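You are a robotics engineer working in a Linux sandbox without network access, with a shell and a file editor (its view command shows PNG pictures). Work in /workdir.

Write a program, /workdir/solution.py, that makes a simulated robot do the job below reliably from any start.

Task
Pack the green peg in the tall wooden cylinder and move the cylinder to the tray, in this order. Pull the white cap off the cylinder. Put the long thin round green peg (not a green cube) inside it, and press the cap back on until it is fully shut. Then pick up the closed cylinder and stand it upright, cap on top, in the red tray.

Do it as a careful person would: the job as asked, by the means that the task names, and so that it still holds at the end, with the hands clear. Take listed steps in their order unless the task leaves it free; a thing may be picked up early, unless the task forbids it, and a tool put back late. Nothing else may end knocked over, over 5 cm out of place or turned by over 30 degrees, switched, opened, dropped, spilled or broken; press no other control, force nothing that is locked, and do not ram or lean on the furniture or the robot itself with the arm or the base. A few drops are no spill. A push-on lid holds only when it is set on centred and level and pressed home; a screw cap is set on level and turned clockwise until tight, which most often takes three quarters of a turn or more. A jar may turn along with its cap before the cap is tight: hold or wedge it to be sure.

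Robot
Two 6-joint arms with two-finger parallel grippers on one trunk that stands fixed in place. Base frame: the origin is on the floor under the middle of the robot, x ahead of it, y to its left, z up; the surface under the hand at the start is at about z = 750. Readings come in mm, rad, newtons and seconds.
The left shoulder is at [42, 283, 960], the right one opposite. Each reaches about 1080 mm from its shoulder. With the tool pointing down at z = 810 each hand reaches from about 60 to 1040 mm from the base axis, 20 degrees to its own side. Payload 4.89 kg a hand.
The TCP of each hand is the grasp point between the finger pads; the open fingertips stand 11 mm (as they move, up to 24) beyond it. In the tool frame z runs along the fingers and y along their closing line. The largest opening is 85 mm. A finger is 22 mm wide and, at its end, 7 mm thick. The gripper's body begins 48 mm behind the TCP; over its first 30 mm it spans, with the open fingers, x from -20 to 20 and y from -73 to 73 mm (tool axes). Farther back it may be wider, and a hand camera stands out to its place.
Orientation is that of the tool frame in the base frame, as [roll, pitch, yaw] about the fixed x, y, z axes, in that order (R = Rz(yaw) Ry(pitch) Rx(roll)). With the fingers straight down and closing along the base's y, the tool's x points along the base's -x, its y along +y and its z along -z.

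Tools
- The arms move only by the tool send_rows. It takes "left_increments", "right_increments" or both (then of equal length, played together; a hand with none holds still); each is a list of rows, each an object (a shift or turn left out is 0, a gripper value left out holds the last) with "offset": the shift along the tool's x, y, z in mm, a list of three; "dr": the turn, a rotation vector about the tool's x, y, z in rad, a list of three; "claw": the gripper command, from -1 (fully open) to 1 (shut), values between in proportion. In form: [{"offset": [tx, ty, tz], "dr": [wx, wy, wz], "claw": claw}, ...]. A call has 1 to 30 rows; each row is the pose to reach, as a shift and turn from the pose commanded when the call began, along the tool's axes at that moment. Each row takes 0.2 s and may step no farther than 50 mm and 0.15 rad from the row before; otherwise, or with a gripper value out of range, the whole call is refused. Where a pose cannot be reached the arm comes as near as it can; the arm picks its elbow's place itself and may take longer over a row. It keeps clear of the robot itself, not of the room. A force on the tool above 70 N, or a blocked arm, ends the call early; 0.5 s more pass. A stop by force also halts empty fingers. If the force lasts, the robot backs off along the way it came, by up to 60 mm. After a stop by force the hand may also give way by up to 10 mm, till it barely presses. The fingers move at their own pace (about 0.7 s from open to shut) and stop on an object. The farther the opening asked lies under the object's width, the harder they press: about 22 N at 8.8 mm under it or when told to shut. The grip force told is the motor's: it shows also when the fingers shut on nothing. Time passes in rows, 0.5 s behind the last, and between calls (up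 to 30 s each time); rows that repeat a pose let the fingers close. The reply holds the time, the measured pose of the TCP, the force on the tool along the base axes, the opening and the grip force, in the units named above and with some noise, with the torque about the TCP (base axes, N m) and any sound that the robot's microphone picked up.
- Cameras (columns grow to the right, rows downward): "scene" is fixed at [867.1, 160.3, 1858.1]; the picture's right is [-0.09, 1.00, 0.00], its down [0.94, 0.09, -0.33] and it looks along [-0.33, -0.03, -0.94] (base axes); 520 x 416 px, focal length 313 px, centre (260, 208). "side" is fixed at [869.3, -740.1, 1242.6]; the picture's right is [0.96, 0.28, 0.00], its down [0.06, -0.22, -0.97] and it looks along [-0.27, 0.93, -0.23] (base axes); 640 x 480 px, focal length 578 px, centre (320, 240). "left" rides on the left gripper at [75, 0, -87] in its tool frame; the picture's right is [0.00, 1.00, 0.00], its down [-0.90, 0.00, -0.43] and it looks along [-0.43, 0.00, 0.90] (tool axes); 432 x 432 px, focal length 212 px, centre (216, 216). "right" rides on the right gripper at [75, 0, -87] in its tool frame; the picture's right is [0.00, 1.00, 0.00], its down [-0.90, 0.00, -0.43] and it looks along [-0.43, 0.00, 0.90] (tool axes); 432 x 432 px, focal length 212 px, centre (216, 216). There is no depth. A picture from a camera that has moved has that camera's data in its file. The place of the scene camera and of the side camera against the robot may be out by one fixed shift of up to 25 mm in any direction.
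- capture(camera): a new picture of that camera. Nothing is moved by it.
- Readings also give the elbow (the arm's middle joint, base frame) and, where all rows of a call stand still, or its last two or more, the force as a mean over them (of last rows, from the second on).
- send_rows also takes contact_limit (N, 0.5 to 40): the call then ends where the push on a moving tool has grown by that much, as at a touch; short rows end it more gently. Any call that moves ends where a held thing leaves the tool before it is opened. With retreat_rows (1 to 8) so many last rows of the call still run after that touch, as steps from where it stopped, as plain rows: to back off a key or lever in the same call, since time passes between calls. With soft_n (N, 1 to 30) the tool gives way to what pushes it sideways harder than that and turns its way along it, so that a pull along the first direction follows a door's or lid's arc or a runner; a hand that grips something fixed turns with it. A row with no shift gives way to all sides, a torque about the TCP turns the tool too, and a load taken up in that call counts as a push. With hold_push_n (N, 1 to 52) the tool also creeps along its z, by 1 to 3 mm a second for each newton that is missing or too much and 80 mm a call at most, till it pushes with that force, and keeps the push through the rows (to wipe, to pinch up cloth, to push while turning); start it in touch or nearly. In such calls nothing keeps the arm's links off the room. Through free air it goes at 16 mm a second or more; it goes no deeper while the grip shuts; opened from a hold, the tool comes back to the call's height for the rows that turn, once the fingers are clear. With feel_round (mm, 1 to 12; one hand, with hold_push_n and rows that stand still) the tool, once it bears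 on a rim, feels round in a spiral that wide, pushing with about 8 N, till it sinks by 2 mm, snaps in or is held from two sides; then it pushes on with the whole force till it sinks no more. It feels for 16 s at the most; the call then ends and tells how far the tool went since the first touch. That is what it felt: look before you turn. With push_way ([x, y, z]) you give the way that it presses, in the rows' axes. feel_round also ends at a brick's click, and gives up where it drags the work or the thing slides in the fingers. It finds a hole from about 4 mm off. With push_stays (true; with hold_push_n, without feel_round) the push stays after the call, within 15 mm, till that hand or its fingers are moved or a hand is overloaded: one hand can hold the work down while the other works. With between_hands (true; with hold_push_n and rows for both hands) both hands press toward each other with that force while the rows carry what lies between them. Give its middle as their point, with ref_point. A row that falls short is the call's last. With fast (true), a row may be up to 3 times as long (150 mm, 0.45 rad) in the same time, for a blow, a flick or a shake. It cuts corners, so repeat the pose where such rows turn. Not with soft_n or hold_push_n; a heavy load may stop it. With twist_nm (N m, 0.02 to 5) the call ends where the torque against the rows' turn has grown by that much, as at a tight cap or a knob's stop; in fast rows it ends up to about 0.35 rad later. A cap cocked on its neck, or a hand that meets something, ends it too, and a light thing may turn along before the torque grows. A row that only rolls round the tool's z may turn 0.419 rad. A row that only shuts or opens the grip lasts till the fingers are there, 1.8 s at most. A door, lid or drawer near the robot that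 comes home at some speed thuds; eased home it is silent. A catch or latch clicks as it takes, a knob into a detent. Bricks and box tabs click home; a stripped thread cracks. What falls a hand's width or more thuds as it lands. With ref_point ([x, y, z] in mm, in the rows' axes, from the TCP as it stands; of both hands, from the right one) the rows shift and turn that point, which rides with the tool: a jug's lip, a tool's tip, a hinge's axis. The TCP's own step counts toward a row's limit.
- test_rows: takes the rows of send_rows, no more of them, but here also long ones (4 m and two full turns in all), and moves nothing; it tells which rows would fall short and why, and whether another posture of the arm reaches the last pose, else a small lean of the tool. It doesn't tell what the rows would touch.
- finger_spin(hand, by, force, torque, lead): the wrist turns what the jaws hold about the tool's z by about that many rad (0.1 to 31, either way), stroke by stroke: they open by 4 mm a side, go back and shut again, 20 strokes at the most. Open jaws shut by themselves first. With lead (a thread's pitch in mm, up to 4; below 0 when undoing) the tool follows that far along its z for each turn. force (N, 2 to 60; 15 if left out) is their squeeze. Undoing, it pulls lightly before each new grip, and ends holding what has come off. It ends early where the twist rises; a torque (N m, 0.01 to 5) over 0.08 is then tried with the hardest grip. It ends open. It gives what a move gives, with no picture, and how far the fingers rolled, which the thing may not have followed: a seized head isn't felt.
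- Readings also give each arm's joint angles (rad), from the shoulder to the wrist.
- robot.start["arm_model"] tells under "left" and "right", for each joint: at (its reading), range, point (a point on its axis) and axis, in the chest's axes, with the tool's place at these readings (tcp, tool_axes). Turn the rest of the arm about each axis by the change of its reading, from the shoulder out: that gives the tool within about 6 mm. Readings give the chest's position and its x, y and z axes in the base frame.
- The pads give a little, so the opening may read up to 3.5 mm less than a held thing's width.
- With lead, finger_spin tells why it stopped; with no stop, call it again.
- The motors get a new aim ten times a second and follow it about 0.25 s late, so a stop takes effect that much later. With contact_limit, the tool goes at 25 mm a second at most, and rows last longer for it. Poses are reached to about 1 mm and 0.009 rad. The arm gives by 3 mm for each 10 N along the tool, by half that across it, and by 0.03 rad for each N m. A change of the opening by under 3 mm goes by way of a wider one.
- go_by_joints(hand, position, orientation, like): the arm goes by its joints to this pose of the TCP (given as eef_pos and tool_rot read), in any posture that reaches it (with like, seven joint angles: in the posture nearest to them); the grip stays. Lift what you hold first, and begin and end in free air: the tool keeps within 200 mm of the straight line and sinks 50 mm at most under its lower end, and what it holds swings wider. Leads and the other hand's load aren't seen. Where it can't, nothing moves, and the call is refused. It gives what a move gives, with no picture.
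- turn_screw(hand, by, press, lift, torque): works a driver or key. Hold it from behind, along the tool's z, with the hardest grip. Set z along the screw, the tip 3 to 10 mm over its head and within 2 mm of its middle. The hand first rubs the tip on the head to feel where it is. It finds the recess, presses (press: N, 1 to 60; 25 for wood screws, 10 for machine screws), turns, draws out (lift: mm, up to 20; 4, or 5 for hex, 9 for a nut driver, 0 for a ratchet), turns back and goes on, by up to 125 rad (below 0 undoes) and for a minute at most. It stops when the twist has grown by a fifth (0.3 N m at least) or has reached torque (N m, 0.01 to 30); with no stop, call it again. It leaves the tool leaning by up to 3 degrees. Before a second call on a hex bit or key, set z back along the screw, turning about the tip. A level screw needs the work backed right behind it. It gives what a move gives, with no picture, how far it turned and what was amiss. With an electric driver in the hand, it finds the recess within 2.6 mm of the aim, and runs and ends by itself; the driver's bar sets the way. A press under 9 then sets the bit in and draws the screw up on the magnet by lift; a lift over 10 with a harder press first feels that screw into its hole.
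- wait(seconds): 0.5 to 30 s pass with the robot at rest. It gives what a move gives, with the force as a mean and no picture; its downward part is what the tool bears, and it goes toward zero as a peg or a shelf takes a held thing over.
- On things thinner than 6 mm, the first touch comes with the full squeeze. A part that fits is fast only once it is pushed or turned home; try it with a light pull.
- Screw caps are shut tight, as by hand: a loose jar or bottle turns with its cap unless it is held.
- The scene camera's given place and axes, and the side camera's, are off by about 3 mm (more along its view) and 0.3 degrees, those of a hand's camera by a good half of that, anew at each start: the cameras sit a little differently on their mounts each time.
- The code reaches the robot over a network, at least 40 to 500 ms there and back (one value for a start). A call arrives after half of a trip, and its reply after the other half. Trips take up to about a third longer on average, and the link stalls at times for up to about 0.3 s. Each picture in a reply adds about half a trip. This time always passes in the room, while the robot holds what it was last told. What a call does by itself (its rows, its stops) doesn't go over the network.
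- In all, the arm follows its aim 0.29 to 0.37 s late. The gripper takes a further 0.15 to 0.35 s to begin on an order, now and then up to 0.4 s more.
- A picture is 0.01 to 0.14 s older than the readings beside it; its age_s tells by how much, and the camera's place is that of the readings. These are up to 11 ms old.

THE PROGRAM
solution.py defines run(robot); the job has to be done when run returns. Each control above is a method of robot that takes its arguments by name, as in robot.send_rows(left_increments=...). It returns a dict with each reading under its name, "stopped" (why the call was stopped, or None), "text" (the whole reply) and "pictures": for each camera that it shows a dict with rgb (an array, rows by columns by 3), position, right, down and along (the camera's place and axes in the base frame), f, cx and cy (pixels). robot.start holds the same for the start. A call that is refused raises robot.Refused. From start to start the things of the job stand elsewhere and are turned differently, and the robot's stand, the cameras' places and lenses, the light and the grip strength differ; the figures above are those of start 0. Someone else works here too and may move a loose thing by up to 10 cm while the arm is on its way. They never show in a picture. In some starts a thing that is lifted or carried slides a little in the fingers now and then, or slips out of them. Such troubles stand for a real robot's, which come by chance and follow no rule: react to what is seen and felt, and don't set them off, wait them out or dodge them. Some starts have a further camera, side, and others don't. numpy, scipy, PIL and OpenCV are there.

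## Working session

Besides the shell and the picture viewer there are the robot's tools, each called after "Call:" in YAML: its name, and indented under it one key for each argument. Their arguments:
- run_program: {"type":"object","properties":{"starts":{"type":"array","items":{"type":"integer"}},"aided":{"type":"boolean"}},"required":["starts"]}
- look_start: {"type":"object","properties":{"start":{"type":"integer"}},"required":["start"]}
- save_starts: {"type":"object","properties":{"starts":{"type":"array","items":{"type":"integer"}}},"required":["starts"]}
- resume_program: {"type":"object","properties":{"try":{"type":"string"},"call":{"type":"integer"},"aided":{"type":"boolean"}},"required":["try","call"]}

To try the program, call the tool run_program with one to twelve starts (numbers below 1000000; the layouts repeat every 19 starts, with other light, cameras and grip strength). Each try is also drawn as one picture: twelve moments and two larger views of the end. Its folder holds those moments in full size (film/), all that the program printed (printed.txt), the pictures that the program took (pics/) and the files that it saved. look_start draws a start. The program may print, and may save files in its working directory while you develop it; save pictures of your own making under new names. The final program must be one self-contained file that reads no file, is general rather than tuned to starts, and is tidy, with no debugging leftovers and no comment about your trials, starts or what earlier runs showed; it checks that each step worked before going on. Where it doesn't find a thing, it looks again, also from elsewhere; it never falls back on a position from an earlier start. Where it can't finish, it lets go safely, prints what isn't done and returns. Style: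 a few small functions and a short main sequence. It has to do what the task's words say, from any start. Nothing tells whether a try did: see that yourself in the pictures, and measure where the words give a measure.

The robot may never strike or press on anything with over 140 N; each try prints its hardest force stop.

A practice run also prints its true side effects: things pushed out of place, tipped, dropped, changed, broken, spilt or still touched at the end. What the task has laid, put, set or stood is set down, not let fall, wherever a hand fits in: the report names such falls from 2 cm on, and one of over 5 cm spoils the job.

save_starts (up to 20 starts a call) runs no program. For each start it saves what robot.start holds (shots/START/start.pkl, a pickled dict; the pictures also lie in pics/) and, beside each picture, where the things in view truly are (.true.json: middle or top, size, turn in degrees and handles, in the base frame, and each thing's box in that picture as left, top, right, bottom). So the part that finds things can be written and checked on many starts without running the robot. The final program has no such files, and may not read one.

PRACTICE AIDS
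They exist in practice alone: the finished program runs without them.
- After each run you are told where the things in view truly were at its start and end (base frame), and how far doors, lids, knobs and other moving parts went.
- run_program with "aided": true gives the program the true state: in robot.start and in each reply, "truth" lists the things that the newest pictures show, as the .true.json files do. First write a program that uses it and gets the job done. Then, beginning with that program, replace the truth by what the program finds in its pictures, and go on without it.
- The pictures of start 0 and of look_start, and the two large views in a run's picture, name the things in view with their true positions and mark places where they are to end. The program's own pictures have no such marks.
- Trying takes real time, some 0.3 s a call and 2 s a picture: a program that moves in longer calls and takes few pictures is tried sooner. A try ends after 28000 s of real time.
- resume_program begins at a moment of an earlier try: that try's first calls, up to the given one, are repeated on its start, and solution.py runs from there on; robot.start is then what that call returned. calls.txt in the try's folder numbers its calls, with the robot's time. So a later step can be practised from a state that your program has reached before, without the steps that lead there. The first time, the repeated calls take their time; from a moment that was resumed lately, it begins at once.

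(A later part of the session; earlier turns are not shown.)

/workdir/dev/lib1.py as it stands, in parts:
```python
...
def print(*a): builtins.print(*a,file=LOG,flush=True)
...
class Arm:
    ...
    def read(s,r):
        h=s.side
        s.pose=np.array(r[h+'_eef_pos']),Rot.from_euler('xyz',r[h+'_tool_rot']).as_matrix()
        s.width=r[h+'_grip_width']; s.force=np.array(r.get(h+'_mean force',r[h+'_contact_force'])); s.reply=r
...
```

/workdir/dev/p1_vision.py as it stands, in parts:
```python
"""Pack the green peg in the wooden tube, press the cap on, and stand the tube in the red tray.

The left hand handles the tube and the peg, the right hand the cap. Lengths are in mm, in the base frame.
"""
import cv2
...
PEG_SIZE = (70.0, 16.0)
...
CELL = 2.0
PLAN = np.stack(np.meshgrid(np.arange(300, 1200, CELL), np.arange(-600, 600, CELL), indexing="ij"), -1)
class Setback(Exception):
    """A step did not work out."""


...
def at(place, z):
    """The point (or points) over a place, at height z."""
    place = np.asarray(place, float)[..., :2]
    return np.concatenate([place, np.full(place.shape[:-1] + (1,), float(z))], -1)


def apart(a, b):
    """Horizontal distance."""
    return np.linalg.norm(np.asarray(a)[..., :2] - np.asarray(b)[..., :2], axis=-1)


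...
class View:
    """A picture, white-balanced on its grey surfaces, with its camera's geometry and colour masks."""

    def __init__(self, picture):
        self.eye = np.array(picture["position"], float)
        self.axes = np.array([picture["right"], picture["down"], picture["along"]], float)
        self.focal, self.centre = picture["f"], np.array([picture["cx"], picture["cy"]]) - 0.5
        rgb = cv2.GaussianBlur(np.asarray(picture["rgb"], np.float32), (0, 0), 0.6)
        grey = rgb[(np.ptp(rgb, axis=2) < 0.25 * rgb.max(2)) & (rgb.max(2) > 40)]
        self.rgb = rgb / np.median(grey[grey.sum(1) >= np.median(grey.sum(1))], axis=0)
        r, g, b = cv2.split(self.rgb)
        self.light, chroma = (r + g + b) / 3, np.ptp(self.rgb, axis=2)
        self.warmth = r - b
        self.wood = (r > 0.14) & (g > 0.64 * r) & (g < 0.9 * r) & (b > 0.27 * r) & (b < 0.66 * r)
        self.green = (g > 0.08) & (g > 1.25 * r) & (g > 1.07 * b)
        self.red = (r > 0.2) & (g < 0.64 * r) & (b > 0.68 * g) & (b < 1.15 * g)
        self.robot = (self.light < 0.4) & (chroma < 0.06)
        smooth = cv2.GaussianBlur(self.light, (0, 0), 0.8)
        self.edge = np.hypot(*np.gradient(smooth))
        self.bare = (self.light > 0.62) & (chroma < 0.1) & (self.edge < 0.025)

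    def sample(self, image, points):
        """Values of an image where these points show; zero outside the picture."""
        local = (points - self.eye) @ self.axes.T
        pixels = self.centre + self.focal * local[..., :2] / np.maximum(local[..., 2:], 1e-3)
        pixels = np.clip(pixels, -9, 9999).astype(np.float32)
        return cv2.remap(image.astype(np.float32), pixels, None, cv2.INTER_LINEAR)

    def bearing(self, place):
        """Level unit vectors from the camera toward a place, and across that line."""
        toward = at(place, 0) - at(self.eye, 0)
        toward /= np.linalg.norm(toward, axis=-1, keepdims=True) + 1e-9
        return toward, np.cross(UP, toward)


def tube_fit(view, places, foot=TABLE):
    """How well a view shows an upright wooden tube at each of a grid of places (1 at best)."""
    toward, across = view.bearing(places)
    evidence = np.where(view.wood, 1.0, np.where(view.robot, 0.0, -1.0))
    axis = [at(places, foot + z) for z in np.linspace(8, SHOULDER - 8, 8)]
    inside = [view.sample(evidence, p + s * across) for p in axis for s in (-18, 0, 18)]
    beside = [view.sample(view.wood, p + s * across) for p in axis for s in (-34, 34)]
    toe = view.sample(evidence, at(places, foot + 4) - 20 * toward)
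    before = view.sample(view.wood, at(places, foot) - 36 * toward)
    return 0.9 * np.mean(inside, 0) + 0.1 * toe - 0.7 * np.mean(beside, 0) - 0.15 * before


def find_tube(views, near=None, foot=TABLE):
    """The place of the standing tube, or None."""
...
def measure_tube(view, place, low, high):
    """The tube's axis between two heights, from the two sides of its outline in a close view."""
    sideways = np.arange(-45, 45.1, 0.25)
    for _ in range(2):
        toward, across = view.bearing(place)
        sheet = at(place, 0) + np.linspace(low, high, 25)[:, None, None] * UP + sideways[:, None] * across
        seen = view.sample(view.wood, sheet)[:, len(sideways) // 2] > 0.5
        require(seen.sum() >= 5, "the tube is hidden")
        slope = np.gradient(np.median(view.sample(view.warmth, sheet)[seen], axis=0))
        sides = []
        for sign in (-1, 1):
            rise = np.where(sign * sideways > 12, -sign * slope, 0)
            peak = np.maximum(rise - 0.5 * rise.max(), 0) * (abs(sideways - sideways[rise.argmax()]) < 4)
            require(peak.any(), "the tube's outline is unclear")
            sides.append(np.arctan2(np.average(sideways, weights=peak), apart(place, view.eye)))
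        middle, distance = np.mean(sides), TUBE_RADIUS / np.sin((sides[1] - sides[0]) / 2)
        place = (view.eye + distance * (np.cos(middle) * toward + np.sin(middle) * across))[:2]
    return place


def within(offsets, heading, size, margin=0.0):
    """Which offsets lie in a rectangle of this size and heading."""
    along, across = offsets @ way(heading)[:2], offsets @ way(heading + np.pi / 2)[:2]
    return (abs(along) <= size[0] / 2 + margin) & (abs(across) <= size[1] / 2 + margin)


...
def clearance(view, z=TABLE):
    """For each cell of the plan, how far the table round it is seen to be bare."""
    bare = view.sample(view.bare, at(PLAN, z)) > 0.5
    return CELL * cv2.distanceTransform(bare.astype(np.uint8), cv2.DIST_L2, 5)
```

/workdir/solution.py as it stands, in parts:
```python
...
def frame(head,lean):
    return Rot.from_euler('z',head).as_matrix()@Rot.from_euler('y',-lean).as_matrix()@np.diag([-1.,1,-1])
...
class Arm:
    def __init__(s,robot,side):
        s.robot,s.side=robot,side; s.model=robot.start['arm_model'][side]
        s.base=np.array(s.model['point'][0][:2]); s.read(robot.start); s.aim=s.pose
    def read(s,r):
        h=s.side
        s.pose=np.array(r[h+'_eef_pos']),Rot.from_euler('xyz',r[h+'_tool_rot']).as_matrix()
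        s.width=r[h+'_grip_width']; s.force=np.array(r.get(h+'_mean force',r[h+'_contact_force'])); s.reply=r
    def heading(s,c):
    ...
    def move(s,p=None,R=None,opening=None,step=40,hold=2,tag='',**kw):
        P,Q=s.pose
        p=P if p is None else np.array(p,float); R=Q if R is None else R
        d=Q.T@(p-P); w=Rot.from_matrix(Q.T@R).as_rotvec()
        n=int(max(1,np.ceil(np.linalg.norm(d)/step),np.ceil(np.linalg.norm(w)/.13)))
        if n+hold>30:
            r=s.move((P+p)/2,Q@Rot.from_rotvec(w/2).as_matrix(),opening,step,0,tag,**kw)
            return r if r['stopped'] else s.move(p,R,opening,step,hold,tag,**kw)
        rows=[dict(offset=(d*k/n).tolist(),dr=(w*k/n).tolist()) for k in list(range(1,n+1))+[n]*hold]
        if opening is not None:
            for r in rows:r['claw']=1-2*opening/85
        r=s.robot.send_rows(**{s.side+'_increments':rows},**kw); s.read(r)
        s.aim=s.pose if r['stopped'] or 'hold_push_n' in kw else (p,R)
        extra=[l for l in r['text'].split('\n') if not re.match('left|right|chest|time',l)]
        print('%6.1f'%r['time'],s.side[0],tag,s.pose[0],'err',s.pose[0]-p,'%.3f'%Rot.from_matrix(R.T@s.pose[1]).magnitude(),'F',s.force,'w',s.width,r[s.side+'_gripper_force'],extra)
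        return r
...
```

View /workdir/my/m1.png

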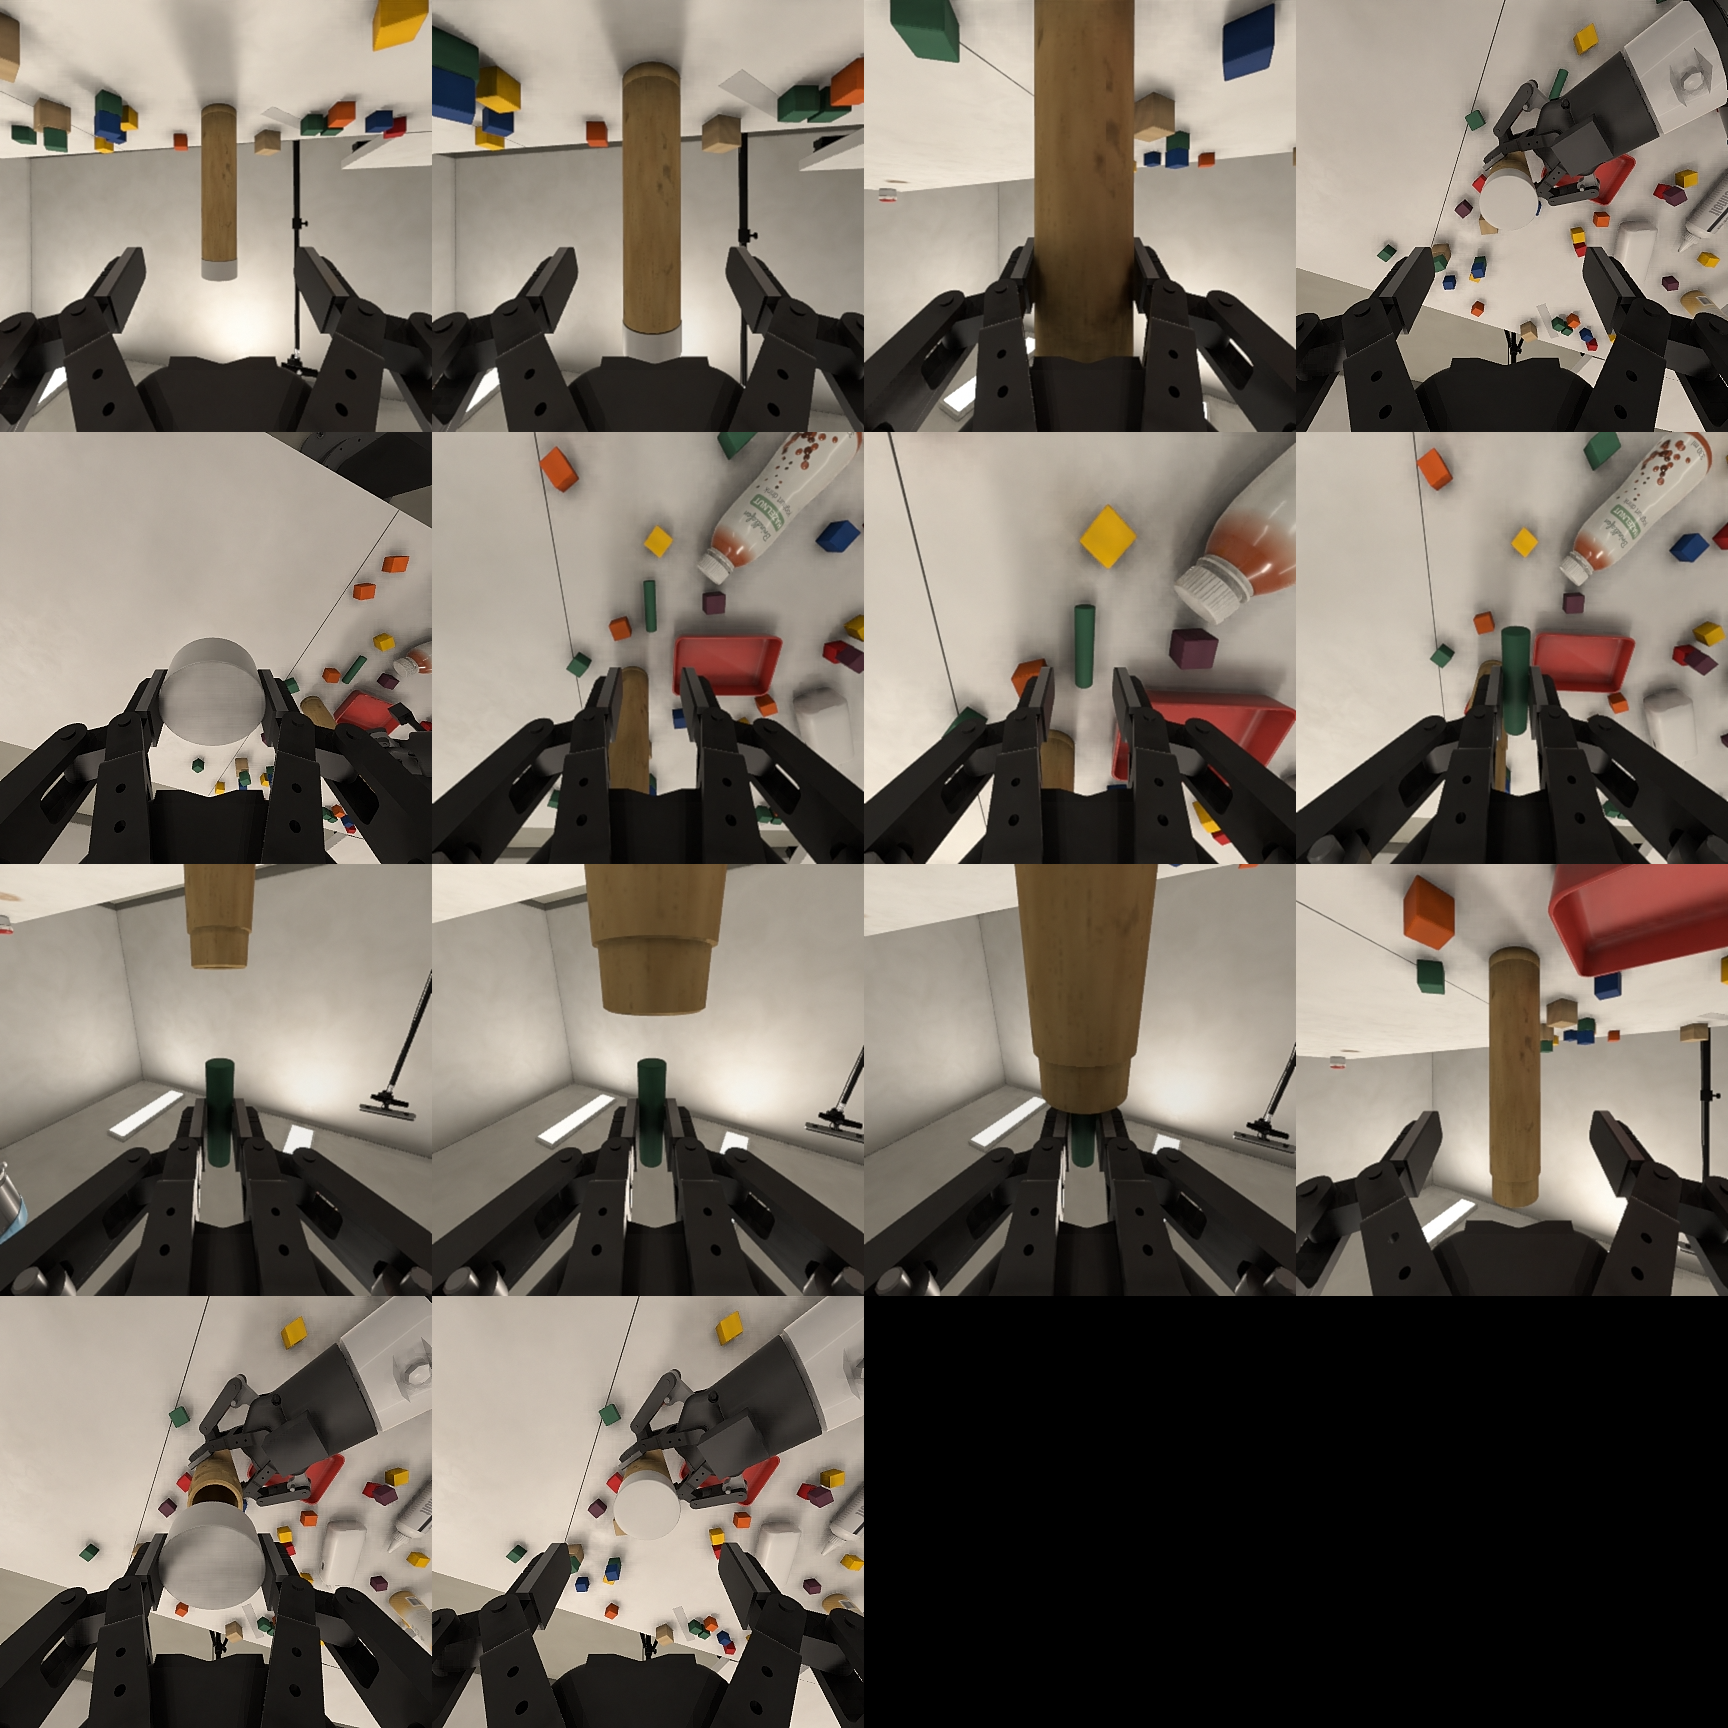

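```bash
cd /workdir; ls runs/004_start8/pics | grep png | tr '\n' ' '; cat > dev/t2.py <<'E'
exec(open('p1_vision.py').read())
import json,glob,re,os
from PIL import Image
np.set_printoptions(precision=1,suppress=True)
def load(f):
    d=json.load(open(f[:-4]+'.json')); d['rgb']=np.array(Image.open(f).convert('RGB')); return d
for run in sorted(glob.glob('../runs/00[34]_start*')):
    L=open(run+'/printed.txt').read().split('\n')
    blocks=[]
    for l in L:
        m=re.match(r'\s+T (.*) \[(.*)\]',l)
        if m:
            if m[1]=='wooden cylinder': blocks.append({})
            blocks[-1][m[1]]=np.array(eval(m[2]))
    fs=[f for f in sorted(glob.glob(run+'/pics/*.png')) if '/000_' not in f]
    if len(fs)!=len(blocks)-1: print(run,len(fs),len(blocks)); continue
    out=[]
    for k,(f,b) in enumerate(zip(fs,blocks[1:])):
        if k in (0,1,3,9,10,15):
            v=View(load(f)); c=b['wooden cylinder'][:2]
            t,a=v.bearing(c)
            try:
                p=find_tube([v],c) if k in (0,1,15) else c+[4,-3]
                e0=apart(p,c)
                p=measure_tube(v,p,*( (800,880) if k==3 else (900,950) if k in(9,10) else (790,940)))
                out.append('%d:(%2.0f) %4.1f %4.1f'%(k,e0,(p-c)@t[:2],(p-c)@a[:2]))
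            except Exception as e: out.append('%d:%s'%(k,str(e)[:14]))
    print(run[-7:],' | '.join(out))
E
cd dev; python3 t2.py
```

```text
000_left.png 000_right.png 000_scene.png 000_side.png 005_left.png 007_left.png 015_scene.png 018_left.png 021_right.png 029_right.png 035_left.png 038_left.png 043_left.png 046_left.png 048_left.png 049_side.png 052_left.png 053_side.png 058_left.png 063_right.png 071_right.png 074_scene.png 077_scene.png 084_scene.png _start0 0:( 9)  5.2  3.9 | 1:( 9)  2.0  3.4 | 3:( 5)  0.4  3.1 | 9:( 5)  1.8  3.1 | 10:( 5)  0.4  3.0 | 15:( 3) -0.1 -1.8
_start1 0:( 8)  2.8  0.5 | 1:( 8)  1.2  0.4 | 3:( 5)  0.2 -0.0 | 9:( 5)  0.4 -0.2 | 10:( 5) -0.4 -0.2 | 15:( 6)  1.3  0.6
start10 0:( 1)  8.2  0.8 | 1:( 5)  3.5  0.5 | 3:( 5)  1.6  0.9 | 9:( 5)  1.4  0.8 | 10:( 5)  0.1  0.7 | 15:( 4) -0.2 -0.7
start13 0:( 9)  6.5 -1.3 | 1:(10)  1.5 -1.2 | 3:( 5)  0.7 -0.1 | 9:( 5)  1.7 -0.7 | 10:( 5)  0.0 -0.8 | 15:( 4)  0.5 -2.5
start15 0:( 3) 11.2 -0.0 | 1:( 6)  4.8 -0.0 | 3:( 5)  3.5 -0.0 | 9:( 5)  4.7 -0.0 | 10:( 5)  2.3  0.3 | 15:( 3)  3.2  0.3
start16 0:( 4)  6.6  1.6 | 1:(10)  3.9  1.2 | 3:( 5)  2.8  1.5 | 9:( 5)  4.3  1.3 | 10:( 5)  4.0  1.0 | 15:( 4) -0.7 -1.5
_start2 0:( 8)  6.4  0.8 | 1:( 3)  2.3  0.3 | 3:( 5)  2.0  0.7 | 9:( 5)  2.1  1.1 | 10:( 5)  0.5  0.6 | 15:( 4)  2.4 -0.3
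_start4 0:( 2) 11.0 -1.8 | 1:( 5)  6.4 -1.6 | 3:( 5)  3.8 -1.3 | 9:( 5)  5.4 -2.6 | 10:( 5)  3.2 -2.3 | 15:( 1)  2.6 -0.5
_start5 0:( 9)  3.0 -2.2 | 1:(10) -1.5 -2.0 | 3:( 5) -1.5 -2.0 | 9:( 5) -0.9 -2.3 | 10:( 5) -1.8 -2.3 | 15:( 5)  1.6 -0.1
_start6 0:( 3)  3.3 -1.4 | 1:( 3)  1.3 -1.0 | 3:( 5) -0.5 -0.1 | 9:( 5) -0.3 -1.1 | 10:( 5) -0.9 -0.6 | 15:(11) -0.6 -3.6
_start7 0:( 6)  8.6 -2.8 | 1:( 6)  4.7 -2.7 | 3:( 5)  3.3 -2.2 | 9:( 5)  4.2 -2.7 | 10:( 5)  2.4 -2.3 | 15:( 4)  1.0 -1.4
_start8 0:( 3) 13.8 -0.3 | 1:( 3)  4.3 -0.2 | 3:( 5)  2.2  0.1 | 9:( 5)  1.2  0.0 | 10:( 5)  0.1  0.1 | 15:( 2)  2.2 -0.1
_start9 0:( 8)  5.3 -2.1 | 1:( 8)  2.1 -2.1 | 3:( 5)  0.7 -1.3 | 9:( 5)  1.9 -1.9 | 10:( 5)  0.3 -2.0 | 15:( 2)  0.1  0.5
```

```bash
cd /workdir/dev; cat > t3.py <<'E'
exec(open('p1_vision.py').read())
import pickle,json,glob,time
from PIL import Image
def fitmap(view,mask,z,size,m0,m1,w):
    plan = view.sample(mask, at(PLAN, z))
    span = CELL * np.arange(-(np.hypot(*size) // (2 * CELL) + 8), np.hypot(*size) // (2 * CELL) + 9)
    offsets = np.stack(np.meshgrid(span, span, indexing="ij"), -1)
    out=[]
    for heading in np.arange(0, np.pi, np.pi / 24):
        core = within(offsets, heading, size, -2)
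        ring = within(offsets, heading, size, m1) & ~within(offsets, heading, size, m0)
        out.append(cv2.filter2D(plan, -1, (core / core.sum() - w * ring / ring.sum()).astype(np.float32)))
    return np.max(out,0)
def load(f):
    d=json.load(open(f[:-4]+'.json')); d['rgb']=np.array(Image.open(f).convert('RGB')); return d
for i in range(19):
    s=pickle.load(open(f'../shots/{i}/start.pkl','rb'))
    T={t['name']:t for f in glob.glob(f'../shots/{i}/pics/*.true.json') for t in json.load(open(f))['things']}
    pg=np.array(T['thin peg']['centre'][:2]);out=[]
    for c in ('left','right','scene'):
        v=View(s['pictures'][c]); f=fitmap(v,v.green,758,PEG_SIZE,3,9,1.5)
        sl=apart(PLAN,v.eye)/(v.eye[2]-758); d=apart(PLAN,pg)
        out.append('%s sl%.2f true %.2f false %.2f %.2f %.2f'%(c[0],apart(pg,v.eye)/(v.eye[2]-758),f[d<30].max(),*[f[(d>60)&(sl<k)].max() for k in (.6,.9,1.2)]))
    print(i,' | '.join(out))
for run in sorted(glob.glob('../runs/00[34]_start*')):
    fs=[f for f in sorted(glob.glob(run+'/pics/*.png')) if '/000_' not in f];out=[]
    for f in fs[6:8]:
        v=View(load(f)); m=fitmap(v,v.green,758,PEG_SIZE,3,9,1.5); p=PLAN.reshape(-1,2)[m.argmax()]
        sl=apart(PLAN,v.eye)/(v.eye[2]-758); d=apart(PLAN,p)
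        out.append('%.2f false %.2f %.2f'%(m.max(),*[m[(d>60)&(sl<k)].max() for k in (.9,1.2)]))
    print(run,out)
E
python3 t3.py
```

```text
0 l sl0.54 true 0.86 false 0.42 0.48 0.54 | r sl0.39 true 0.96 false 0.42 0.42 0.60 | s sl0.36 true 0.73 false 0.67 0.67 0.67
1 l sl0.58 true 0.90 false 0.37 0.53 0.53 | r sl0.42 true 0.93 false 0.40 0.40 0.61 | s sl0.04 true 0.79 false 0.69 0.69 0.69
2 l sl0.62 true 0.83 false 0.38 0.49 0.49 | r sl0.54 true 0.96 false 0.42 0.42 0.51 | s sl0.03 true 0.88 false 0.56 0.56 0.56
3 l sl0.54 true 0.92 false 0.41 0.49 0.55 | r sl0.36 true 0.79 false 0.38 0.38 0.51 | s sl0.26 true 0.90 false 0.49 0.49 0.49
4 l sl0.75 true 0.93 false 0.41 0.47 0.54 | r sl0.43 true 0.95 false 0.40 0.40 0.56 | s sl0.35 true 0.87 false 0.55 0.55 0.55
5 l sl0.64 true 0.91 false 0.43 0.53 0.62 | r sl0.48 true 0.70 false 0.39 0.41 0.54 | s sl0.27 true 0.89 false 0.63 0.63 0.63
6 l sl0.51 true 0.94 false 0.41 0.49 0.58 | r sl0.44 true 0.76 false 0.40 0.40 0.55 | s sl0.23 true 0.92 false 0.77 0.77 0.77
7 l sl0.62 true 0.91 false 0.40 0.53 0.53 | r sl0.51 true 0.86 false 0.42 0.42 0.56 | s sl0.19 true 0.88 false 0.70 0.70 0.70
8 l sl0.68 true 0.84 false 0.44 0.44 0.52 | r sl0.58 true 0.71 false 0.41 0.42 0.42 | s sl0.41 true 0.96 false 0.45 0.45 0.45
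9 l sl0.66 true 0.74 false 0.40 0.49 0.49 | r sl0.36 true 0.95 false 0.39 0.39 0.58 | s sl0.39 true 0.83 false 0.72 0.72 0.72
10 l sl0.52 true 0.86 false 0.40 0.51 0.59 | r sl0.38 true 0.89 false 0.37 0.37 0.56 | s sl0.29 true 0.90 false 0.67 0.67 0.67
11 l sl0.50 true 0.88 false 0.37 0.53 0.53 | r sl0.50 true 0.74 false 0.40 0.40 0.62 | s sl0.05 true 0.86 false 0.60 0.60 0.60
12 l sl0.56 true 0.89 false 0.41 0.50 0.59 | r sl0.44 true 0.81 false 0.39 0.39 0.52 | s sl0.27 true 0.95 false 0.40 0.40 0.40
13 l sl0.62 true 0.84 false 0.40 0.52 0.52 | r sl0.48 true 0.73 false 0.39 0.43 0.50 | s sl0.28 true 0.92 false 0.62 0.62 0.62
14 l sl0.53 true 0.95 false 0.38 0.51 0.59 | r sl0.54 true 0.86 false 0.43 0.43 0.55 | s sl0.29 true 0.95 false 0.38 0.60 0.60
15 l sl0.58 true 0.67 false 0.36 0.46 0.46 | r sl0.46 true 0.74 false 0.42 0.44 0.55 | s sl0.23 true 0.94 false 0.72 0.72 0.72
16 l sl0.61 true 0.96 false 0.39 0.54 0.57 | r sl0.36 true 0.79 false 0.43 0.43 0.59 | s sl0.12 true 0.93 false 0.62 0.62 0.62
17 l sl0.63 true 0.92 false 0.40 0.49 0.56 | r sl0.31 true 0.91 false 0.40 0.40 0.55 | s sl0.08 true 0.92 false 0.65 0.65 0.65
18 l sl0.57 true 0.91 false 0.38 0.50 0.57 | r sl0.47 true 0.78 false 0.42 0.42 0.59 | s sl0.31 true 0.88 false 0.68 0.68 0.68
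../runs/003_start0 ['0.96 false 0.51 0.51', '0.97 false 0.05 0.35']
../runs/004_start1 ['0.97 false 0.50 0.50', '0.98 false 0.05 0.33']
../runs/004_start10 ['0.96 false 0.51 0.51', '0.98 false 0.04 0.54']
../runs/004_start13 ['0.95 false 0.51 0.51', '0.97 false 0.05 0.33']
../runs/004_start15 ['0.93 false 0.52 0.52', '0.95 false 0.04 0.39']
../runs/004_start16 ['0.97 false 0.48 0.48', '0.99 false 0.06 0.29']
../runs/004_start2 ['0.96 false 0.50 0.50', '0.97 false 0.05 0.38']
../runs/004_start4 ['0.93 false 0.51 0.51', '0.96 false 0.05 0.34']
../runs/004_start5 ['0.95 false 0.50 0.50', '0.96 false 0.06 0.39']
../runs/004_start6 ['0.97 false 0.48 0.48', '0.99 false 0.06 0.45']
../runs/004_start7 ['0.93 false 0.50 0.50', '0.95 false 0.05 0.29']
../runs/004_start8 ['0.92 false 0.52 0.52', '0.94 false 0.06 0.47']
../runs/004_start9 ['0.93 false 0.51 0.51', '0.96 false 0.05 0.29']
```

```bash
cd /workdir/dev; cat > main.py <<'E'
"""Pack the green peg in the wooden tube, press the cap on, and stand the tube in the red tray.

The left hand handles the tube and the peg, the right hand the cap. Lengths are in mm, in the base frame.
"""
import cv2
import numpy as np
from scipy.spatial.transform import Rotation

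TABLE = 750.0
TUBE_RADIUS = 25.7
SHOULDER, MOUTH, CAP_TOP = 213.0, 236.0, 240.0      # heights over the tube's foot
PEG_SIZE = (70.0, 16.0)
TRAY_SIZE = (140.0, 92.0)

GRIP_Z = TABLE + 148.0      # of the side grip on the tube
GRIP_LEAN = 1.13            # of the side grip, from straight down
GRIP_SHORT = 3.0            # the TCP stays this far before the tube's axis
PEG_BEYOND = 18.0           # a peg taken from the table lies this far beyond the TCP
CARRY_GAP = 85.0            # under the carried tube
TRAVEL_Z = TABLE + 340.0    # the fingers pass over the standing tube
CAP_REACH = 800.0           # from an arm's base, for work on the cap from above
PEG_ROOM = 110.0            # between peg and tube, for a hand that picks the peg up
OPEN = 85.0
TRIES = 4

UP = np.array([0.0, 0.0, 1.0])
CELL = 2.0
PLAN = np.stack(np.meshgrid(np.arange(300, 1200, CELL), np.arange(-600, 600, CELL), indexing="ij"), -1)
LOOKOUTS = [(440, 200), (440, -100), (640, 150), (640, -100), (300, 50), (500, 420)]


class Setback(Exception):
    """A step did not work out."""


def require(condition, trouble):
    if not condition:
        raise Setback(trouble)


def way(heading):
    return np.array([np.cos(heading), np.sin(heading), 0.0])


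def at(place, z):
    """The point (or points) over a place, at height z."""
    place = np.asarray(place, float)[..., :2]
    return np.concatenate([place, np.full(place.shape[:-1] + (1,), float(z))], -1)


def apart(a, b):
    """Horizontal distance."""
    return np.linalg.norm(np.asarray(a)[..., :2] - np.asarray(b)[..., :2], axis=-1)


def within(offsets, heading, size, margin=0.0):
    """Which offsets lie in a rectangle of this size and heading."""
    along, across = offsets @ way(heading)[:2], offsets @ way(heading + np.pi / 2)[:2]
    return (abs(along) <= size[0] / 2 + margin) & (abs(across) <= size[1] / 2 + margin)


# ---------------------------------------------------------------- seeing

class View:
    """A picture, white-balanced on its grey surfaces, with its camera's geometry and colour masks."""

    def __init__(self, picture):
        self.eye = np.array(picture["position"], float)
        self.axes = np.array([picture["right"], picture["down"], picture["along"]], float)
        self.focal, self.centre = picture["f"], np.array([picture["cx"], picture["cy"]]) - 0.5
        rgb = cv2.GaussianBlur(np.asarray(picture["rgb"], np.float32), (0, 0), 0.6)
        grey = rgb[(np.ptp(rgb, axis=2) < 0.25 * rgb.max(2)) & (rgb.max(2) > 40)]
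        rgb /= np.median(grey[grey.sum(1) >= np.median(grey.sum(1))], axis=0)
        r, g, b = cv2.split(rgb)
        light, chroma = (r + g + b) / 3, np.ptp(rgb, axis=2)
        self.warmth = r - b
        self.wood = (r > 0.14) & (g > 0.64 * r) & (g < 0.9 * r) & (b > 0.27 * r) & (b < 0.66 * r)
        self.green = (g > 0.08) & (g > 1.25 * r) & (g > 1.07 * b)
        self.red = (r > 0.2) & (g < 0.64 * r) & (b > 0.68 * g) & (b < 1.15 * g)
        self.robot = (light < 0.4) & (chroma < 0.06)
        edge = np.hypot(*np.gradient(cv2.GaussianBlur(light, (0, 0), 0.8)))
        self.bare = (light > 0.62) & (chroma < 0.1) & (edge < 0.025)

    def sample(self, image, points):
        """Values of an image where these points show; zero outside the picture."""
        local = (points - self.eye) @ self.axes.T
        pixels = self.centre + self.focal * local[..., :2] / np.maximum(local[..., 2:], 1e-3)
        pixels = np.clip(pixels, -9, 9999).astype(np.float32)
        return cv2.remap(image.astype(np.float32), pixels, None, cv2.INTER_LINEAR)

    def bearing(self, place):
        """Level unit vectors from the camera toward a place, and across that line."""
        toward = at(place, 0) - at(self.eye, 0)
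        toward /= np.linalg.norm(toward, axis=-1, keepdims=True) + 1e-9
        return toward, np.cross(UP, toward)


def tube_fit(view, places):
    """How well a view shows an upright wooden tube at each of a grid of places (1 at best)."""
    toward, across = view.bearing(places)
    evidence = np.where(view.wood, 1.0, np.where(view.robot, 0.0, -1.0))
    axis = [at(places, TABLE + z) for z in np.linspace(10, SHOULDER - 8, 8)]
    inside = [view.sample(evidence, p + s * across) for p in axis for s in (-18, 0, 18)]
    beside = [view.sample(view.wood, p + s * across) for p in axis for s in (-34, 34)]
    toe = view.sample(evidence, at(places, TABLE + 4) - 20 * toward)
    before = view.sample(view.wood, at(places, TABLE) - 36 * toward)
    return 0.9 * np.mean(inside, 0) + 0.1 * toe - 0.7 * np.mean(beside, 0) - 0.15 * before


def find_tube(*views):
    """The rough place of the standing tube, or None."""
    places = PLAN[::3, ::3]
    fit = np.mean([tube_fit(view, places) for view in views], 0)
    return places.reshape(-1, 2)[fit.argmax()] if fit.max() > 0.55 else None


def measure_tube(view, place, low=40.0, high=190.0):
    """The tube's axis between two heights over its foot, from the sides of its outline in a close view."""
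    sideways = np.arange(-45, 45.1, 0.25)
    for _ in range(2):
        toward, across = view.bearing(place)
        sheet = at(place, TABLE) + np.linspace(low, high, 25)[:, None, None] * UP + sideways[:, None] * across
        seen = view.sample(view.wood, sheet)[:, len(sideways) // 2] > 0.5
        require(seen.sum() >= 5, "the tube is not where it was")
        slope = np.gradient(np.median(view.sample(view.warmth, sheet)[seen], axis=0))
        sides = []
        for sign in (-1, 1):
            rise = np.where(sign * sideways > 8, -sign * slope, 0)
            peak = np.maximum(rise - 0.5 * rise.max(), 0) * (abs(sideways - sideways[rise.argmax()]) < 4)
            require(peak.any(), "the tube's outline is unclear")
            sides.append(np.arctan2(np.average(sideways, weights=peak), apart(place, view.eye)))
        middle, distance = np.mean(sides), TUBE_RADIUS / np.sin((sides[1] - sides[0]) / 2)
        place = (view.eye + distance * (np.cos(middle) * toward + np.sin(middle) * across))[:2]
    return place


def bare_neck(view, place):
    """How much of the tube's neck shows over its shoulder: nothing when the cap is shut."""
    toward, across = view.bearing(place)
    heights = np.arange(SHOULDER - 25, MOUTH + 15, 0.5)
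    strip = at(place, TABLE) - 24 * toward + heights[:, None, None] * UP + np.linspace(-6, 6, 5)[:, None] * across
    return 0.5 * view.sample(view.wood, strip).mean(1).sum() - 25


def find_flat(view, mask, z, size, least):
    """Place and heading of a lone rectangular patch of a colour, seen from above at height z, or None."""
    plan = view.sample(mask, at(PLAN, z))
    steep = apart(PLAN, view.eye) < view.eye[2] - z
    reach = np.hypot(*size) // (2 * CELL) + 8
    span = CELL * np.arange(-reach, reach + 1)
    offsets = np.stack(np.meshgrid(span, span, indexing="ij"), -1)
    best = (least, None, None)
    for heading in np.arange(0, np.pi, np.pi / 24):
        core = within(offsets, heading, size, -2)
        ring = within(offsets, heading, size, 9) & ~within(offsets, heading, size, 3)
        fit = steep * cv2.filter2D(plan, -1, (core / core.sum() - 1.5 * ring / ring.sum()).astype(np.float32))
        if fit.max() > best[0]:
            best = (fit.max(), PLAN.reshape(-1, 2)[fit.argmax()], heading)
    if best[1] is None:
        return None
    patch = PLAN[(plan > 0.5) & within(PLAN - best[1], best[2], size, 8)]
    middle, sides, turn = cv2.minAreaRect(patch.astype(np.float32))
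    return np.array(middle), np.radians(turn + 90 * (sides[0] < sides[1]))


def find_peg(view):
    return find_flat(view, view.green, TABLE + PEG_SIZE[1] / 2, PEG_SIZE, 0.66)


def find_tray(view):
    return find_flat(view, view.red, TABLE + 18, TRAY_SIZE, 0.45)


def clearance(view):
    """For each cell of the plan, how far the table round it is seen to be bare."""
    bare = view.sample(view.bare, at(PLAN, TABLE)) > 0.5
    return CELL * cv2.distanceTransform(bare.astype(np.uint8), cv2.DIST_L2, 5)


# ---------------------------------------------------------------- moving

def tool_axes(heading, lean):
    """The tool frame whose fingers lean from straight down toward a heading, and close across it."""
    return Rotation.from_euler("yz", [-lean, heading]).as_matrix() @ np.diag([-1.0, 1.0, -1.0])


class Arm:
    """One arm with its gripper and its camera."""

    def __init__(self, robot, side):
        self.robot, self.side = robot, side
        self.base = np.array(robot.start["arm_model"][side]["point"][0][:2])
        self.note(robot.start)

    def note(self, reply):
        self.position = np.array(reply[self.side + "_eef_pos"])
        self.axes = Rotation.from_euler("xyz", reply[self.side + "_tool_rot"]).as_matrix()
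        self.width = reply[self.side + "_grip_width"]
        self.squeezing = reply[self.side + "_gripper_force"] > 5

    def send(self, rows, **options):
        reply = self.robot.send_rows(**{self.side + "_increments": rows}, **options)
        self.note(reply)
        return reply

    def holds(self, width):
        return self.squeezing and abs(self.width - width) < 5

    def heading(self, place):
        """The heading in which the arm points by itself at a place; its tool is set off by 137 mm."""
        x, y = place[:2] - self.base
        return np.arctan2(y, x) + np.arcsin(137 / max(np.hypot(x, y), 200))

    def glide(self, position, axes, step, **options):
        """Go straight to a pose in rows of this length. True if something stopped the hand."""
        for _ in range(3):
            shift = self.axes.T @ (position - self.position)
            turn = Rotation.from_matrix(self.axes.T @ axes).as_rotvec()
            count = int(np.ceil(max(np.linalg.norm(shift) / step, np.linalg.norm(turn) / 0.13, 1)))
            shares = np.minimum(np.arange(1, min(count + 2, 30) + 1) / count, 1)
            reply = self.send([{"offset": list(s * shift), "dr": list(s * turn)} for s in shares], **options)
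            self.sounds = reply["text"]
            if reply["stopped"] or shares[-1] == 1:
                break
        return bool(reply["stopped"])

    def move(self, position, axes=None, step=40.0, tolerance=8.0):
        """Go straight to a pose through free air."""
        axes = self.axes if axes is None else axes
        for _ in range(3):
            require(not self.glide(position, axes, step), f"the {self.side} hand was stopped on its way")
            miss = np.linalg.norm(position - self.position)
            if miss < tolerance:
                break
        require(miss < 8, f"the {self.side} hand cannot reach its goal")

    def travel(self, position, axes):
        """Go to a pose by way of a height above all things on the table."""
        if self.position[2] < TRAVEL_Z - 10:
            self.move(at(self.position, TRAVEL_Z))
        if position[2] < TRAVEL_Z:
            self.move(at(position, TRAVEL_Z), axes)
        self.move(position, axes)

    def lower(self, z, force):
        """Go down gently to a height. True if the hand or its load touched something before that."""
        return self.glide(at(self.position, z), self.axes, 5.0, contact_limit=force)

    def open(self, width=OPEN):
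        self.send([{"claw": 1 - 2 * width / OPEN}] * 2)

    def look(self):
        return View(self.robot.capture(camera=self.side)["pictures"][self.side])

    def look_from(self, place):
        self.travel(at(place, TABLE + 470), tool_axes(0, 0.45))
        return self.look()

    def look_at(self, place, back, z, lean):
        heading = self.heading(place)
        self.travel(at(place, z) - back * way(heading), tool_axes(heading, lean))
        return self.look()


# ---------------------------------------------------------------- the job

class Job:
    """The steps of the job, with the places where its things were last seen."""

    def __init__(self, robot):
        self.left, self.right = Arm(robot, "left"), Arm(robot, "right")
        self.tube = self.peg = self.tray = self.room = self.cap_seat = None

    def search(self, finder, name, *views):
        """What a finder sees in these views, or else from one lookout after the other."""
        for view in views:
            if (found := finder(view)) is not None:
                return found
        self.park_right()
        for place in LOOKOUTS:
            if (found := finder(self.left.look_from(place))) is not None:
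                return found
        raise Setback(f"the {name} is nowhere to be seen")

    def park_right(self):
        self.right.travel(at(self.right.base + (460, 0), TRAVEL_Z), tool_axes(0, 0))

    def survey(self):
        """find the things on the table"""
        views = [self.right.look_from((440, -200)), self.left.look_from((440, 200))]
        self.park_right()
        self.room = np.max([clearance(view) for view in views], 0)
        self.tube = find_tube(*views)
        if self.tube is None:
            self.tube = self.search(find_tube, "tube")
        self.peg = self.search(find_peg, "peg", *views)[0]
        self.tray = self.search(find_tray, "tray", *views)[0]

    def sight_tube(self):
        """Bring the left hand before and above the tube, and measure where that stands."""
        for _ in range(TRIES):
            view = self.left.look_at(self.tube, 200, TRAVEL_Z, 0.75)
            before, self.tube = self.tube, self.search(find_tube, "tube", view)
            if apart(before, self.tube) < 25:
                self.tube = measure_tube(view, self.tube)
                return view
        raise Setback("the tube does not stay in its place")

    def check_tube(self, low=40.0, high=190.0):
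        """Measure the tube again from close by."""
        view = self.left.look()
        before, self.tube = self.tube, measure_tube(view, self.tube, low, high)
        require(apart(before, self.tube) < 18, "the tube has moved")
        return view

    def grip_tube(self):
        """Take the standing tube from the side with the left hand."""
        left = self.left
        self.sight_tube()
        left.open()
        heading = left.heading(self.tube)
        axes, ahead = tool_axes(heading, GRIP_LEAN), way(heading)
        left.move(at(self.tube, GRIP_Z + 10) - 100 * ahead, axes)
        self.check_tube()
        left.move(at(self.tube, GRIP_Z) - GRIP_SHORT * ahead, axes, step=20, tolerance=1.5)
        self.check_tube(60, 130)
        left.move(at(self.tube, GRIP_Z) - GRIP_SHORT * ahead, axes, step=20, tolerance=1.0)
        left.open(0)
        require(left.holds(2 * TUBE_RADIUS), "the left hand missed the tube")
        self.check_tube(60, 130)
        self.tube = (left.position + ((at(self.tube, 0) - left.position) @ ahead) * ahead)[:2]
        self.grip_heading = heading

    def carry_tube(self, place):
        """Bring the gripped tube over a place."""
        left, heading = self.left, self.left.heading(place)
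        if left.position[2] < GRIP_Z + CARRY_GAP - 10:
            left.move(at(left.position, GRIP_Z + CARRY_GAP), step=20)
        left.move(at(place, GRIP_Z + CARRY_GAP) - GRIP_SHORT * way(heading), tool_axes(heading, GRIP_LEAN),
                  step=25, tolerance=2.0)
        self.tube = place
        require(left.holds(2 * TUBE_RADIUS), "the tube slipped out")

    def release_tube(self):
        """Set the tube down by touch, let go of it and draw back."""
        left = self.left
        require(left.lower(GRIP_Z - 50, 3), "the tube does not come to stand")
        left.open()
        ahead = np.cross(left.axes[:, 1], UP)
        left.move(left.position - 100 * ahead, step=25)

    def handy(self, places):
        """Whether the right hand reaches a tube at these places, and the left hand the peg beside it."""
        wrist = self.peg - 120 * way(self.left.heading(self.peg))[:2]
        return ((apart(places, self.right.base) < CAP_REACH) & (apart(places, self.peg) > PEG_ROOM)
                & (apart(places, wrist) > PEG_ROOM + 40) & (apart(places, self.left.base) > 550))

    def make_tube_handy(self):
        """If need be, move the tube to a bare spot that suits both hands."""
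        self.sight_tube()
        if self.handy(self.tube):
            return
        fits = self.handy(PLAN) & self.handy(PLAN + (8, 8)) & self.handy(PLAN - (8, 8)) & (self.room > 40)
        require(fits.any(), "there is no bare spot for the tube")
        spot = PLAN[fits][np.argmin((apart(PLAN, self.tube) - 8 * np.minimum(self.room, 55))[fits])]
        self.grip_tube()
        self.carry_tube(spot)
        self.release_tube()

    def pull_cap(self):
        """pull the cap off"""
        right = self.right
        self.make_tube_handy()
        self.grip_tube()
        axes = tool_axes(self.grip_heading, 0)
        right.travel(at(self.tube, TRAVEL_Z), axes)
        right.move(at(self.tube, TABLE + CAP_TOP - 3), axes, step=20, tolerance=0.8)
        right.open(0)
        require(right.holds(2 * TUBE_RADIUS), "the right hand missed the cap")
        self.cap_seat = right.axes.T @ (right.position - at(self.tube, TABLE))
        right.move(right.position + 40 * UP, step=3)
        self.park_right()
        self.release_tube()
        require(bare_neck(self.check_tube(), self.tube) > 15, "the cap is still on")

    def pick_peg(self):
        left = self.left
        left.open(36)
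        self.peg, heading = self.search(find_peg, "peg", left.look_at(self.peg, 0, TRAVEL_Z, 0))
        heading -= np.pi * np.round((heading - left.heading(self.peg)) / np.pi)
        left.travel(at(self.peg, TABLE + 85), tool_axes(heading, 0))
        found = find_peg(left.look())
        require(found is not None and apart(found[0], self.peg) < 15, "the peg has moved")
        self.peg, heading = found[0], found[1] - np.pi * np.round((found[1] - heading) / np.pi)
        left.move(at(self.peg, TABLE + 65), tool_axes(heading, 0), tolerance=1.0)
        left.lower(TABLE + PEG_SIZE[1] / 2 + PEG_BEYOND, 8)
        left.open(0)
        require(left.holds(PEG_SIZE[1]), "the left hand missed the peg")
        left.move(at(left.position, TRAVEL_Z), step=30)

    def put_peg_in(self):
        """put the peg in the tube"""
        left = self.left
        if not left.holds(PEG_SIZE[1]):
            self.pick_peg()
        self.sight_tube()
        heading = left.heading(self.tube)
        axes, ahead = tool_axes(heading, np.pi / 2), way(heading)
        left.move(at(self.tube, TABLE + MOUTH + 80) - 120 * ahead, axes)
        self.check_tube(175, 208)
        left.move(at(self.tube, TABLE + MOUTH + 65) - PEG_BEYOND * ahead, axes, tolerance=1.5)
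        self.check_tube(175, 208)
        left.move(at(self.tube, TABLE + MOUTH + 65) - PEG_BEYOND * ahead, axes, tolerance=1.5)
        require(not left.lower(TABLE + MOUTH + 18, 2), "the peg does not go into the tube")
        require(left.holds(PEG_SIZE[1]), "the peg slipped out")
        left.open(40)
        left.look_at(self.tube, -75, TRAVEL_Z - 50, 0)

    def press_cap_on(self):
        """press the cap on"""
        right = self.right
        require(right.holds(2 * TUBE_RADIUS), "the cap slipped out")
        self.make_tube_handy()
        self.grip_tube()
        axes = tool_axes(self.grip_heading, 0)
        seat = at(self.tube, TABLE) + axes @ self.cap_seat
        right.travel(at(seat, TRAVEL_Z), axes)
        right.move(seat + 50 * UP, axes, step=20, tolerance=0.6)
        sounds = ""
        if right.lower(seat[2] + 12, 2):
            sounds += right.send([{}] * 2, hold_push_n=20, feel_round=6)["text"]
        sounds += right.send([{}] * 16, hold_push_n=22)["text"]
        require("snap" in sounds, "the cap did not snap shut")
        right.open()
        self.park_right()
        self.release_tube()
        require(bare_neck(self.check_tube(), self.tube) < 6, "the cap is not shut")

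    def sight_tray(self):
        self.tray, heading = self.search(find_tray, "tray", self.right.look_at(self.tray, 200, TABLE + 420, 0.3))
        return heading

    def stand_in_tray(self):
        """stand the tube in the tray"""
        self.grip_tube()
        heading = self.sight_tray()
        for _ in range(TRIES):
            self.carry_tube(self.tray)
            heading = self.sight_tray()
            if apart(self.tube, self.tray) < 7:
                break
        self.release_tube()
        self.park_right()
        view = self.check_tube()
        require(within(self.tube - self.tray, heading, TRAY_SIZE, -TUBE_RADIUS), "the tube is not in the tray")
        require(bare_neck(view, self.tube) < 10, "the cap is not shut")
        self.left.move(at(self.left.position, TRAVEL_Z))

    def recover(self):
        if not self.right.holds(2 * TUBE_RADIUS):
            self.right.open()
        self.park_right()
        if self.left.holds(2 * TUBE_RADIUS):
            self.release_tube()


def attempt(job, step):
    """Try a step a few times. True if it worked."""
    for _ in range(TRIES):
        try:
            step()
            return True
        except Setback as trouble:
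            print(f"Trying to {step.__doc__}: {trouble}.")
            job.recover()
    return False


def run(robot):
    job = Job(robot)
    steps = [job.survey, job.pull_cap, job.put_peg_in, job.press_cap_on, job.stand_in_tray]
    while steps and attempt(job, steps[0]):
        steps.pop(0)
    print("Not done: " + "; ".join(step.__doc__ for step in steps) if steps else "Done.")
E
cat > shim.py <<'E'


# ---- development logging
import re as _re, sys as _sys, traceback as _tb, builtins as _b
np.set_printoptions(precision=1, suppress=True, linewidth=200)
_LOG = open('log.txt', 'w')
def _log(*a): _b.print(*a, file=_LOG, flush=True)
def print(*a):
    _b.print(*a); _log('PRINT', *a)
class _Shim:
    def __init__(s, robot):
        s.r = robot; s.start = robot.start; s.known = {}; s.n = 0; s.truth(robot.start)
    def where(s):
        return '/'.join(f.name for f in _tb.extract_stack() if f.filename == __file__ or 'solution' in f.filename if f.name not in ('run', '_run', 'attempt', 'send', 'send_rows', 'where', 'glide', 'capture', '<module>'))
    def truth(s, r):
        for t in r.get('truth', []):
            p = np.array(t.get('centre', t.get('top'))); n = t['name']; key = (p, t.get('tilt'))
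            if n in ('wooden cylinder', 'thin peg', 'white cylinder cap', 'tray red'):
                if n not in s.known or np.abs(s.known[n][0] - p).max() > .5 or s.known[n][1] != key[1]:
                    _log('        T', n, p, t.get('tilt'), t['yaw']); s.known[n] = key
    def send_rows(s, **k):
        r = s.r.send_rows(**k); s.n += 1
        h = 'left' if 'left_increments' in k else 'right'
        extra = [l[:150] for l in r['text'].split('\n') if not _re.match('left|right|chest|time', l)]
        _log('%3d %6.1f' % (s.n, r['time']), h[0], s.where(), len(k[h + '_increments']), np.array(r[h + '_eef_pos']), 'F', np.array(r.get(h + '_mean force', r[h + '_contact_force'])), 'w', r[h + '_grip_width'], r[h + '_gripper_force'], *extra)
        return r
    def capture(s, **k):
        r = s.r.capture(**k); s.n += 1
        _log('%3d %6.1f' % (s.n, r['time']), 'CAP', k['camera'], s.where()); s.truth(r)
        return r
    def __getattr__(s, n): return getattr(s.r, n)
def _wrap(name):
    f = globals()[name]
    def g(*a, **k):
        out = f(*a, **k); _log('        =', name, out); return out
    globals()[name] = g
for _n in [n for n in list(globals()) if n.startswith(('find_', 'measure_', 'bare_')) and n != 'find_flat']: _wrap(_n)
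_run = run
def run(robot):
    try: _run(_Shim(robot))
    except Exception:
        _log(_tb.format_exc()); _b.print(_tb.format_exc()[-400:])
E
cat > mk.sh <<'E'
#!/bin/sh
cd /workdir/dev
if [ "$1" = dev ]; then cat main.py shim.py > ../solution.py; else cp main.py ../solution.py; fi
python3 -m py_compile ../solution.py && rm -rf ../__pycache__
E
chmod +x mk.sh; ./mk.sh dev; python3 --version
```

```text
Python 3.13.15
```

Call:
run_program:
  starts: [3,17]
  aided: true

```text
start 3: the program ran to its end; ended at 2 s after 2 calls; force stops 0; side effects: none; picture: runs/006_start3/film.png
truly, at the start (base frame, mm): wooden cylinder middle [802.0, 74.0, 868.0], turned -142.0 degrees; thin peg middle [524.0, -28.0, 758.0], turned -87.0 degrees; tray red top [625.0, 61.0, 754.0], turned -93.0 degrees; white cylinder cap middle [802.0, 74.0, 977.0], turned -142.0 degrees; cube middle [590.0, 253.0, 787.0], turned 148.0 degrees
truly, at the end (base frame, mm): wooden cylinder middle [802.0, 74.0, 868.0], turned -142.0 degrees; thin peg middle [524.0, -28.0, 758.0], turned -87.0 degrees; tray red top [625.0, 61.0, 754.0], turned -93.0 degrees; white cylinder cap middle [802.0, 74.0, 977.0], turned -142.0 degrees; cube middle [590.0, 253.0, 787.0], turned 148.0 degrees

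    return self.look()
           ~~~~~~~~~^^
  File "solution.py", line 253, in look
    return View(self.robot.capture(camera=self.side)["pictures"][self.side])
                ~~~~~~~~~~~~~~~~~~^^^^^^^^^^^^^^^^^^
  File "solution.py", line 513, in capture
    _log('%3d %6.1f' % (s.n, r['time']), 'CAP', k['camera'], s.where()); s.truth(r)
                             ~^^^^^^^^
KeyError: 'time'

start 17: the program ran to its end; ended at 2 s after 2 calls; force stops 0; side effects: none; picture: runs/006_start17/film.png
truly, at the start (base frame, mm): wooden cylinder middle [860.0, 75.0, 868.0], turned 178.0 degrees; thin peg middle [524.0, -29.0, 758.0], turned -87.0 degrees; tray red top [610.0, 80.0, 754.0], turned 90.0 degrees; cube middle [590.0, 253.0, 787.0], turned 148.0 degrees
truly, at the end (base frame, mm): wooden cylinder middle [860.0, 75.0, 868.0], turned 178.0 degrees; thin peg middle [524.0, -29.0, 758.0], turned -87.0 degrees; tray red top [610.0, 80.0, 754.0], turned 90.0 degrees; cube middle [590.0, 253.0, 787.0], turned 148.0 degrees

    return self.look()
           ~~~~~~~~~^^
  File "solution.py", line 253, in look
    return View(self.robot.capture(camera=self.side)["pictures"][self.side])
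                ~~~~~~~~~~~~~~~~~~^^^^^^^^^^^^^^^^^^
  File "solution.py", line 513, in capture
    _log('%3d %6.1f' % (s.n, r['time']), 'CAP', k['camera'], s.where()); s.truth(r)
                             ~^^^^^^^^
KeyError: 'time'
```

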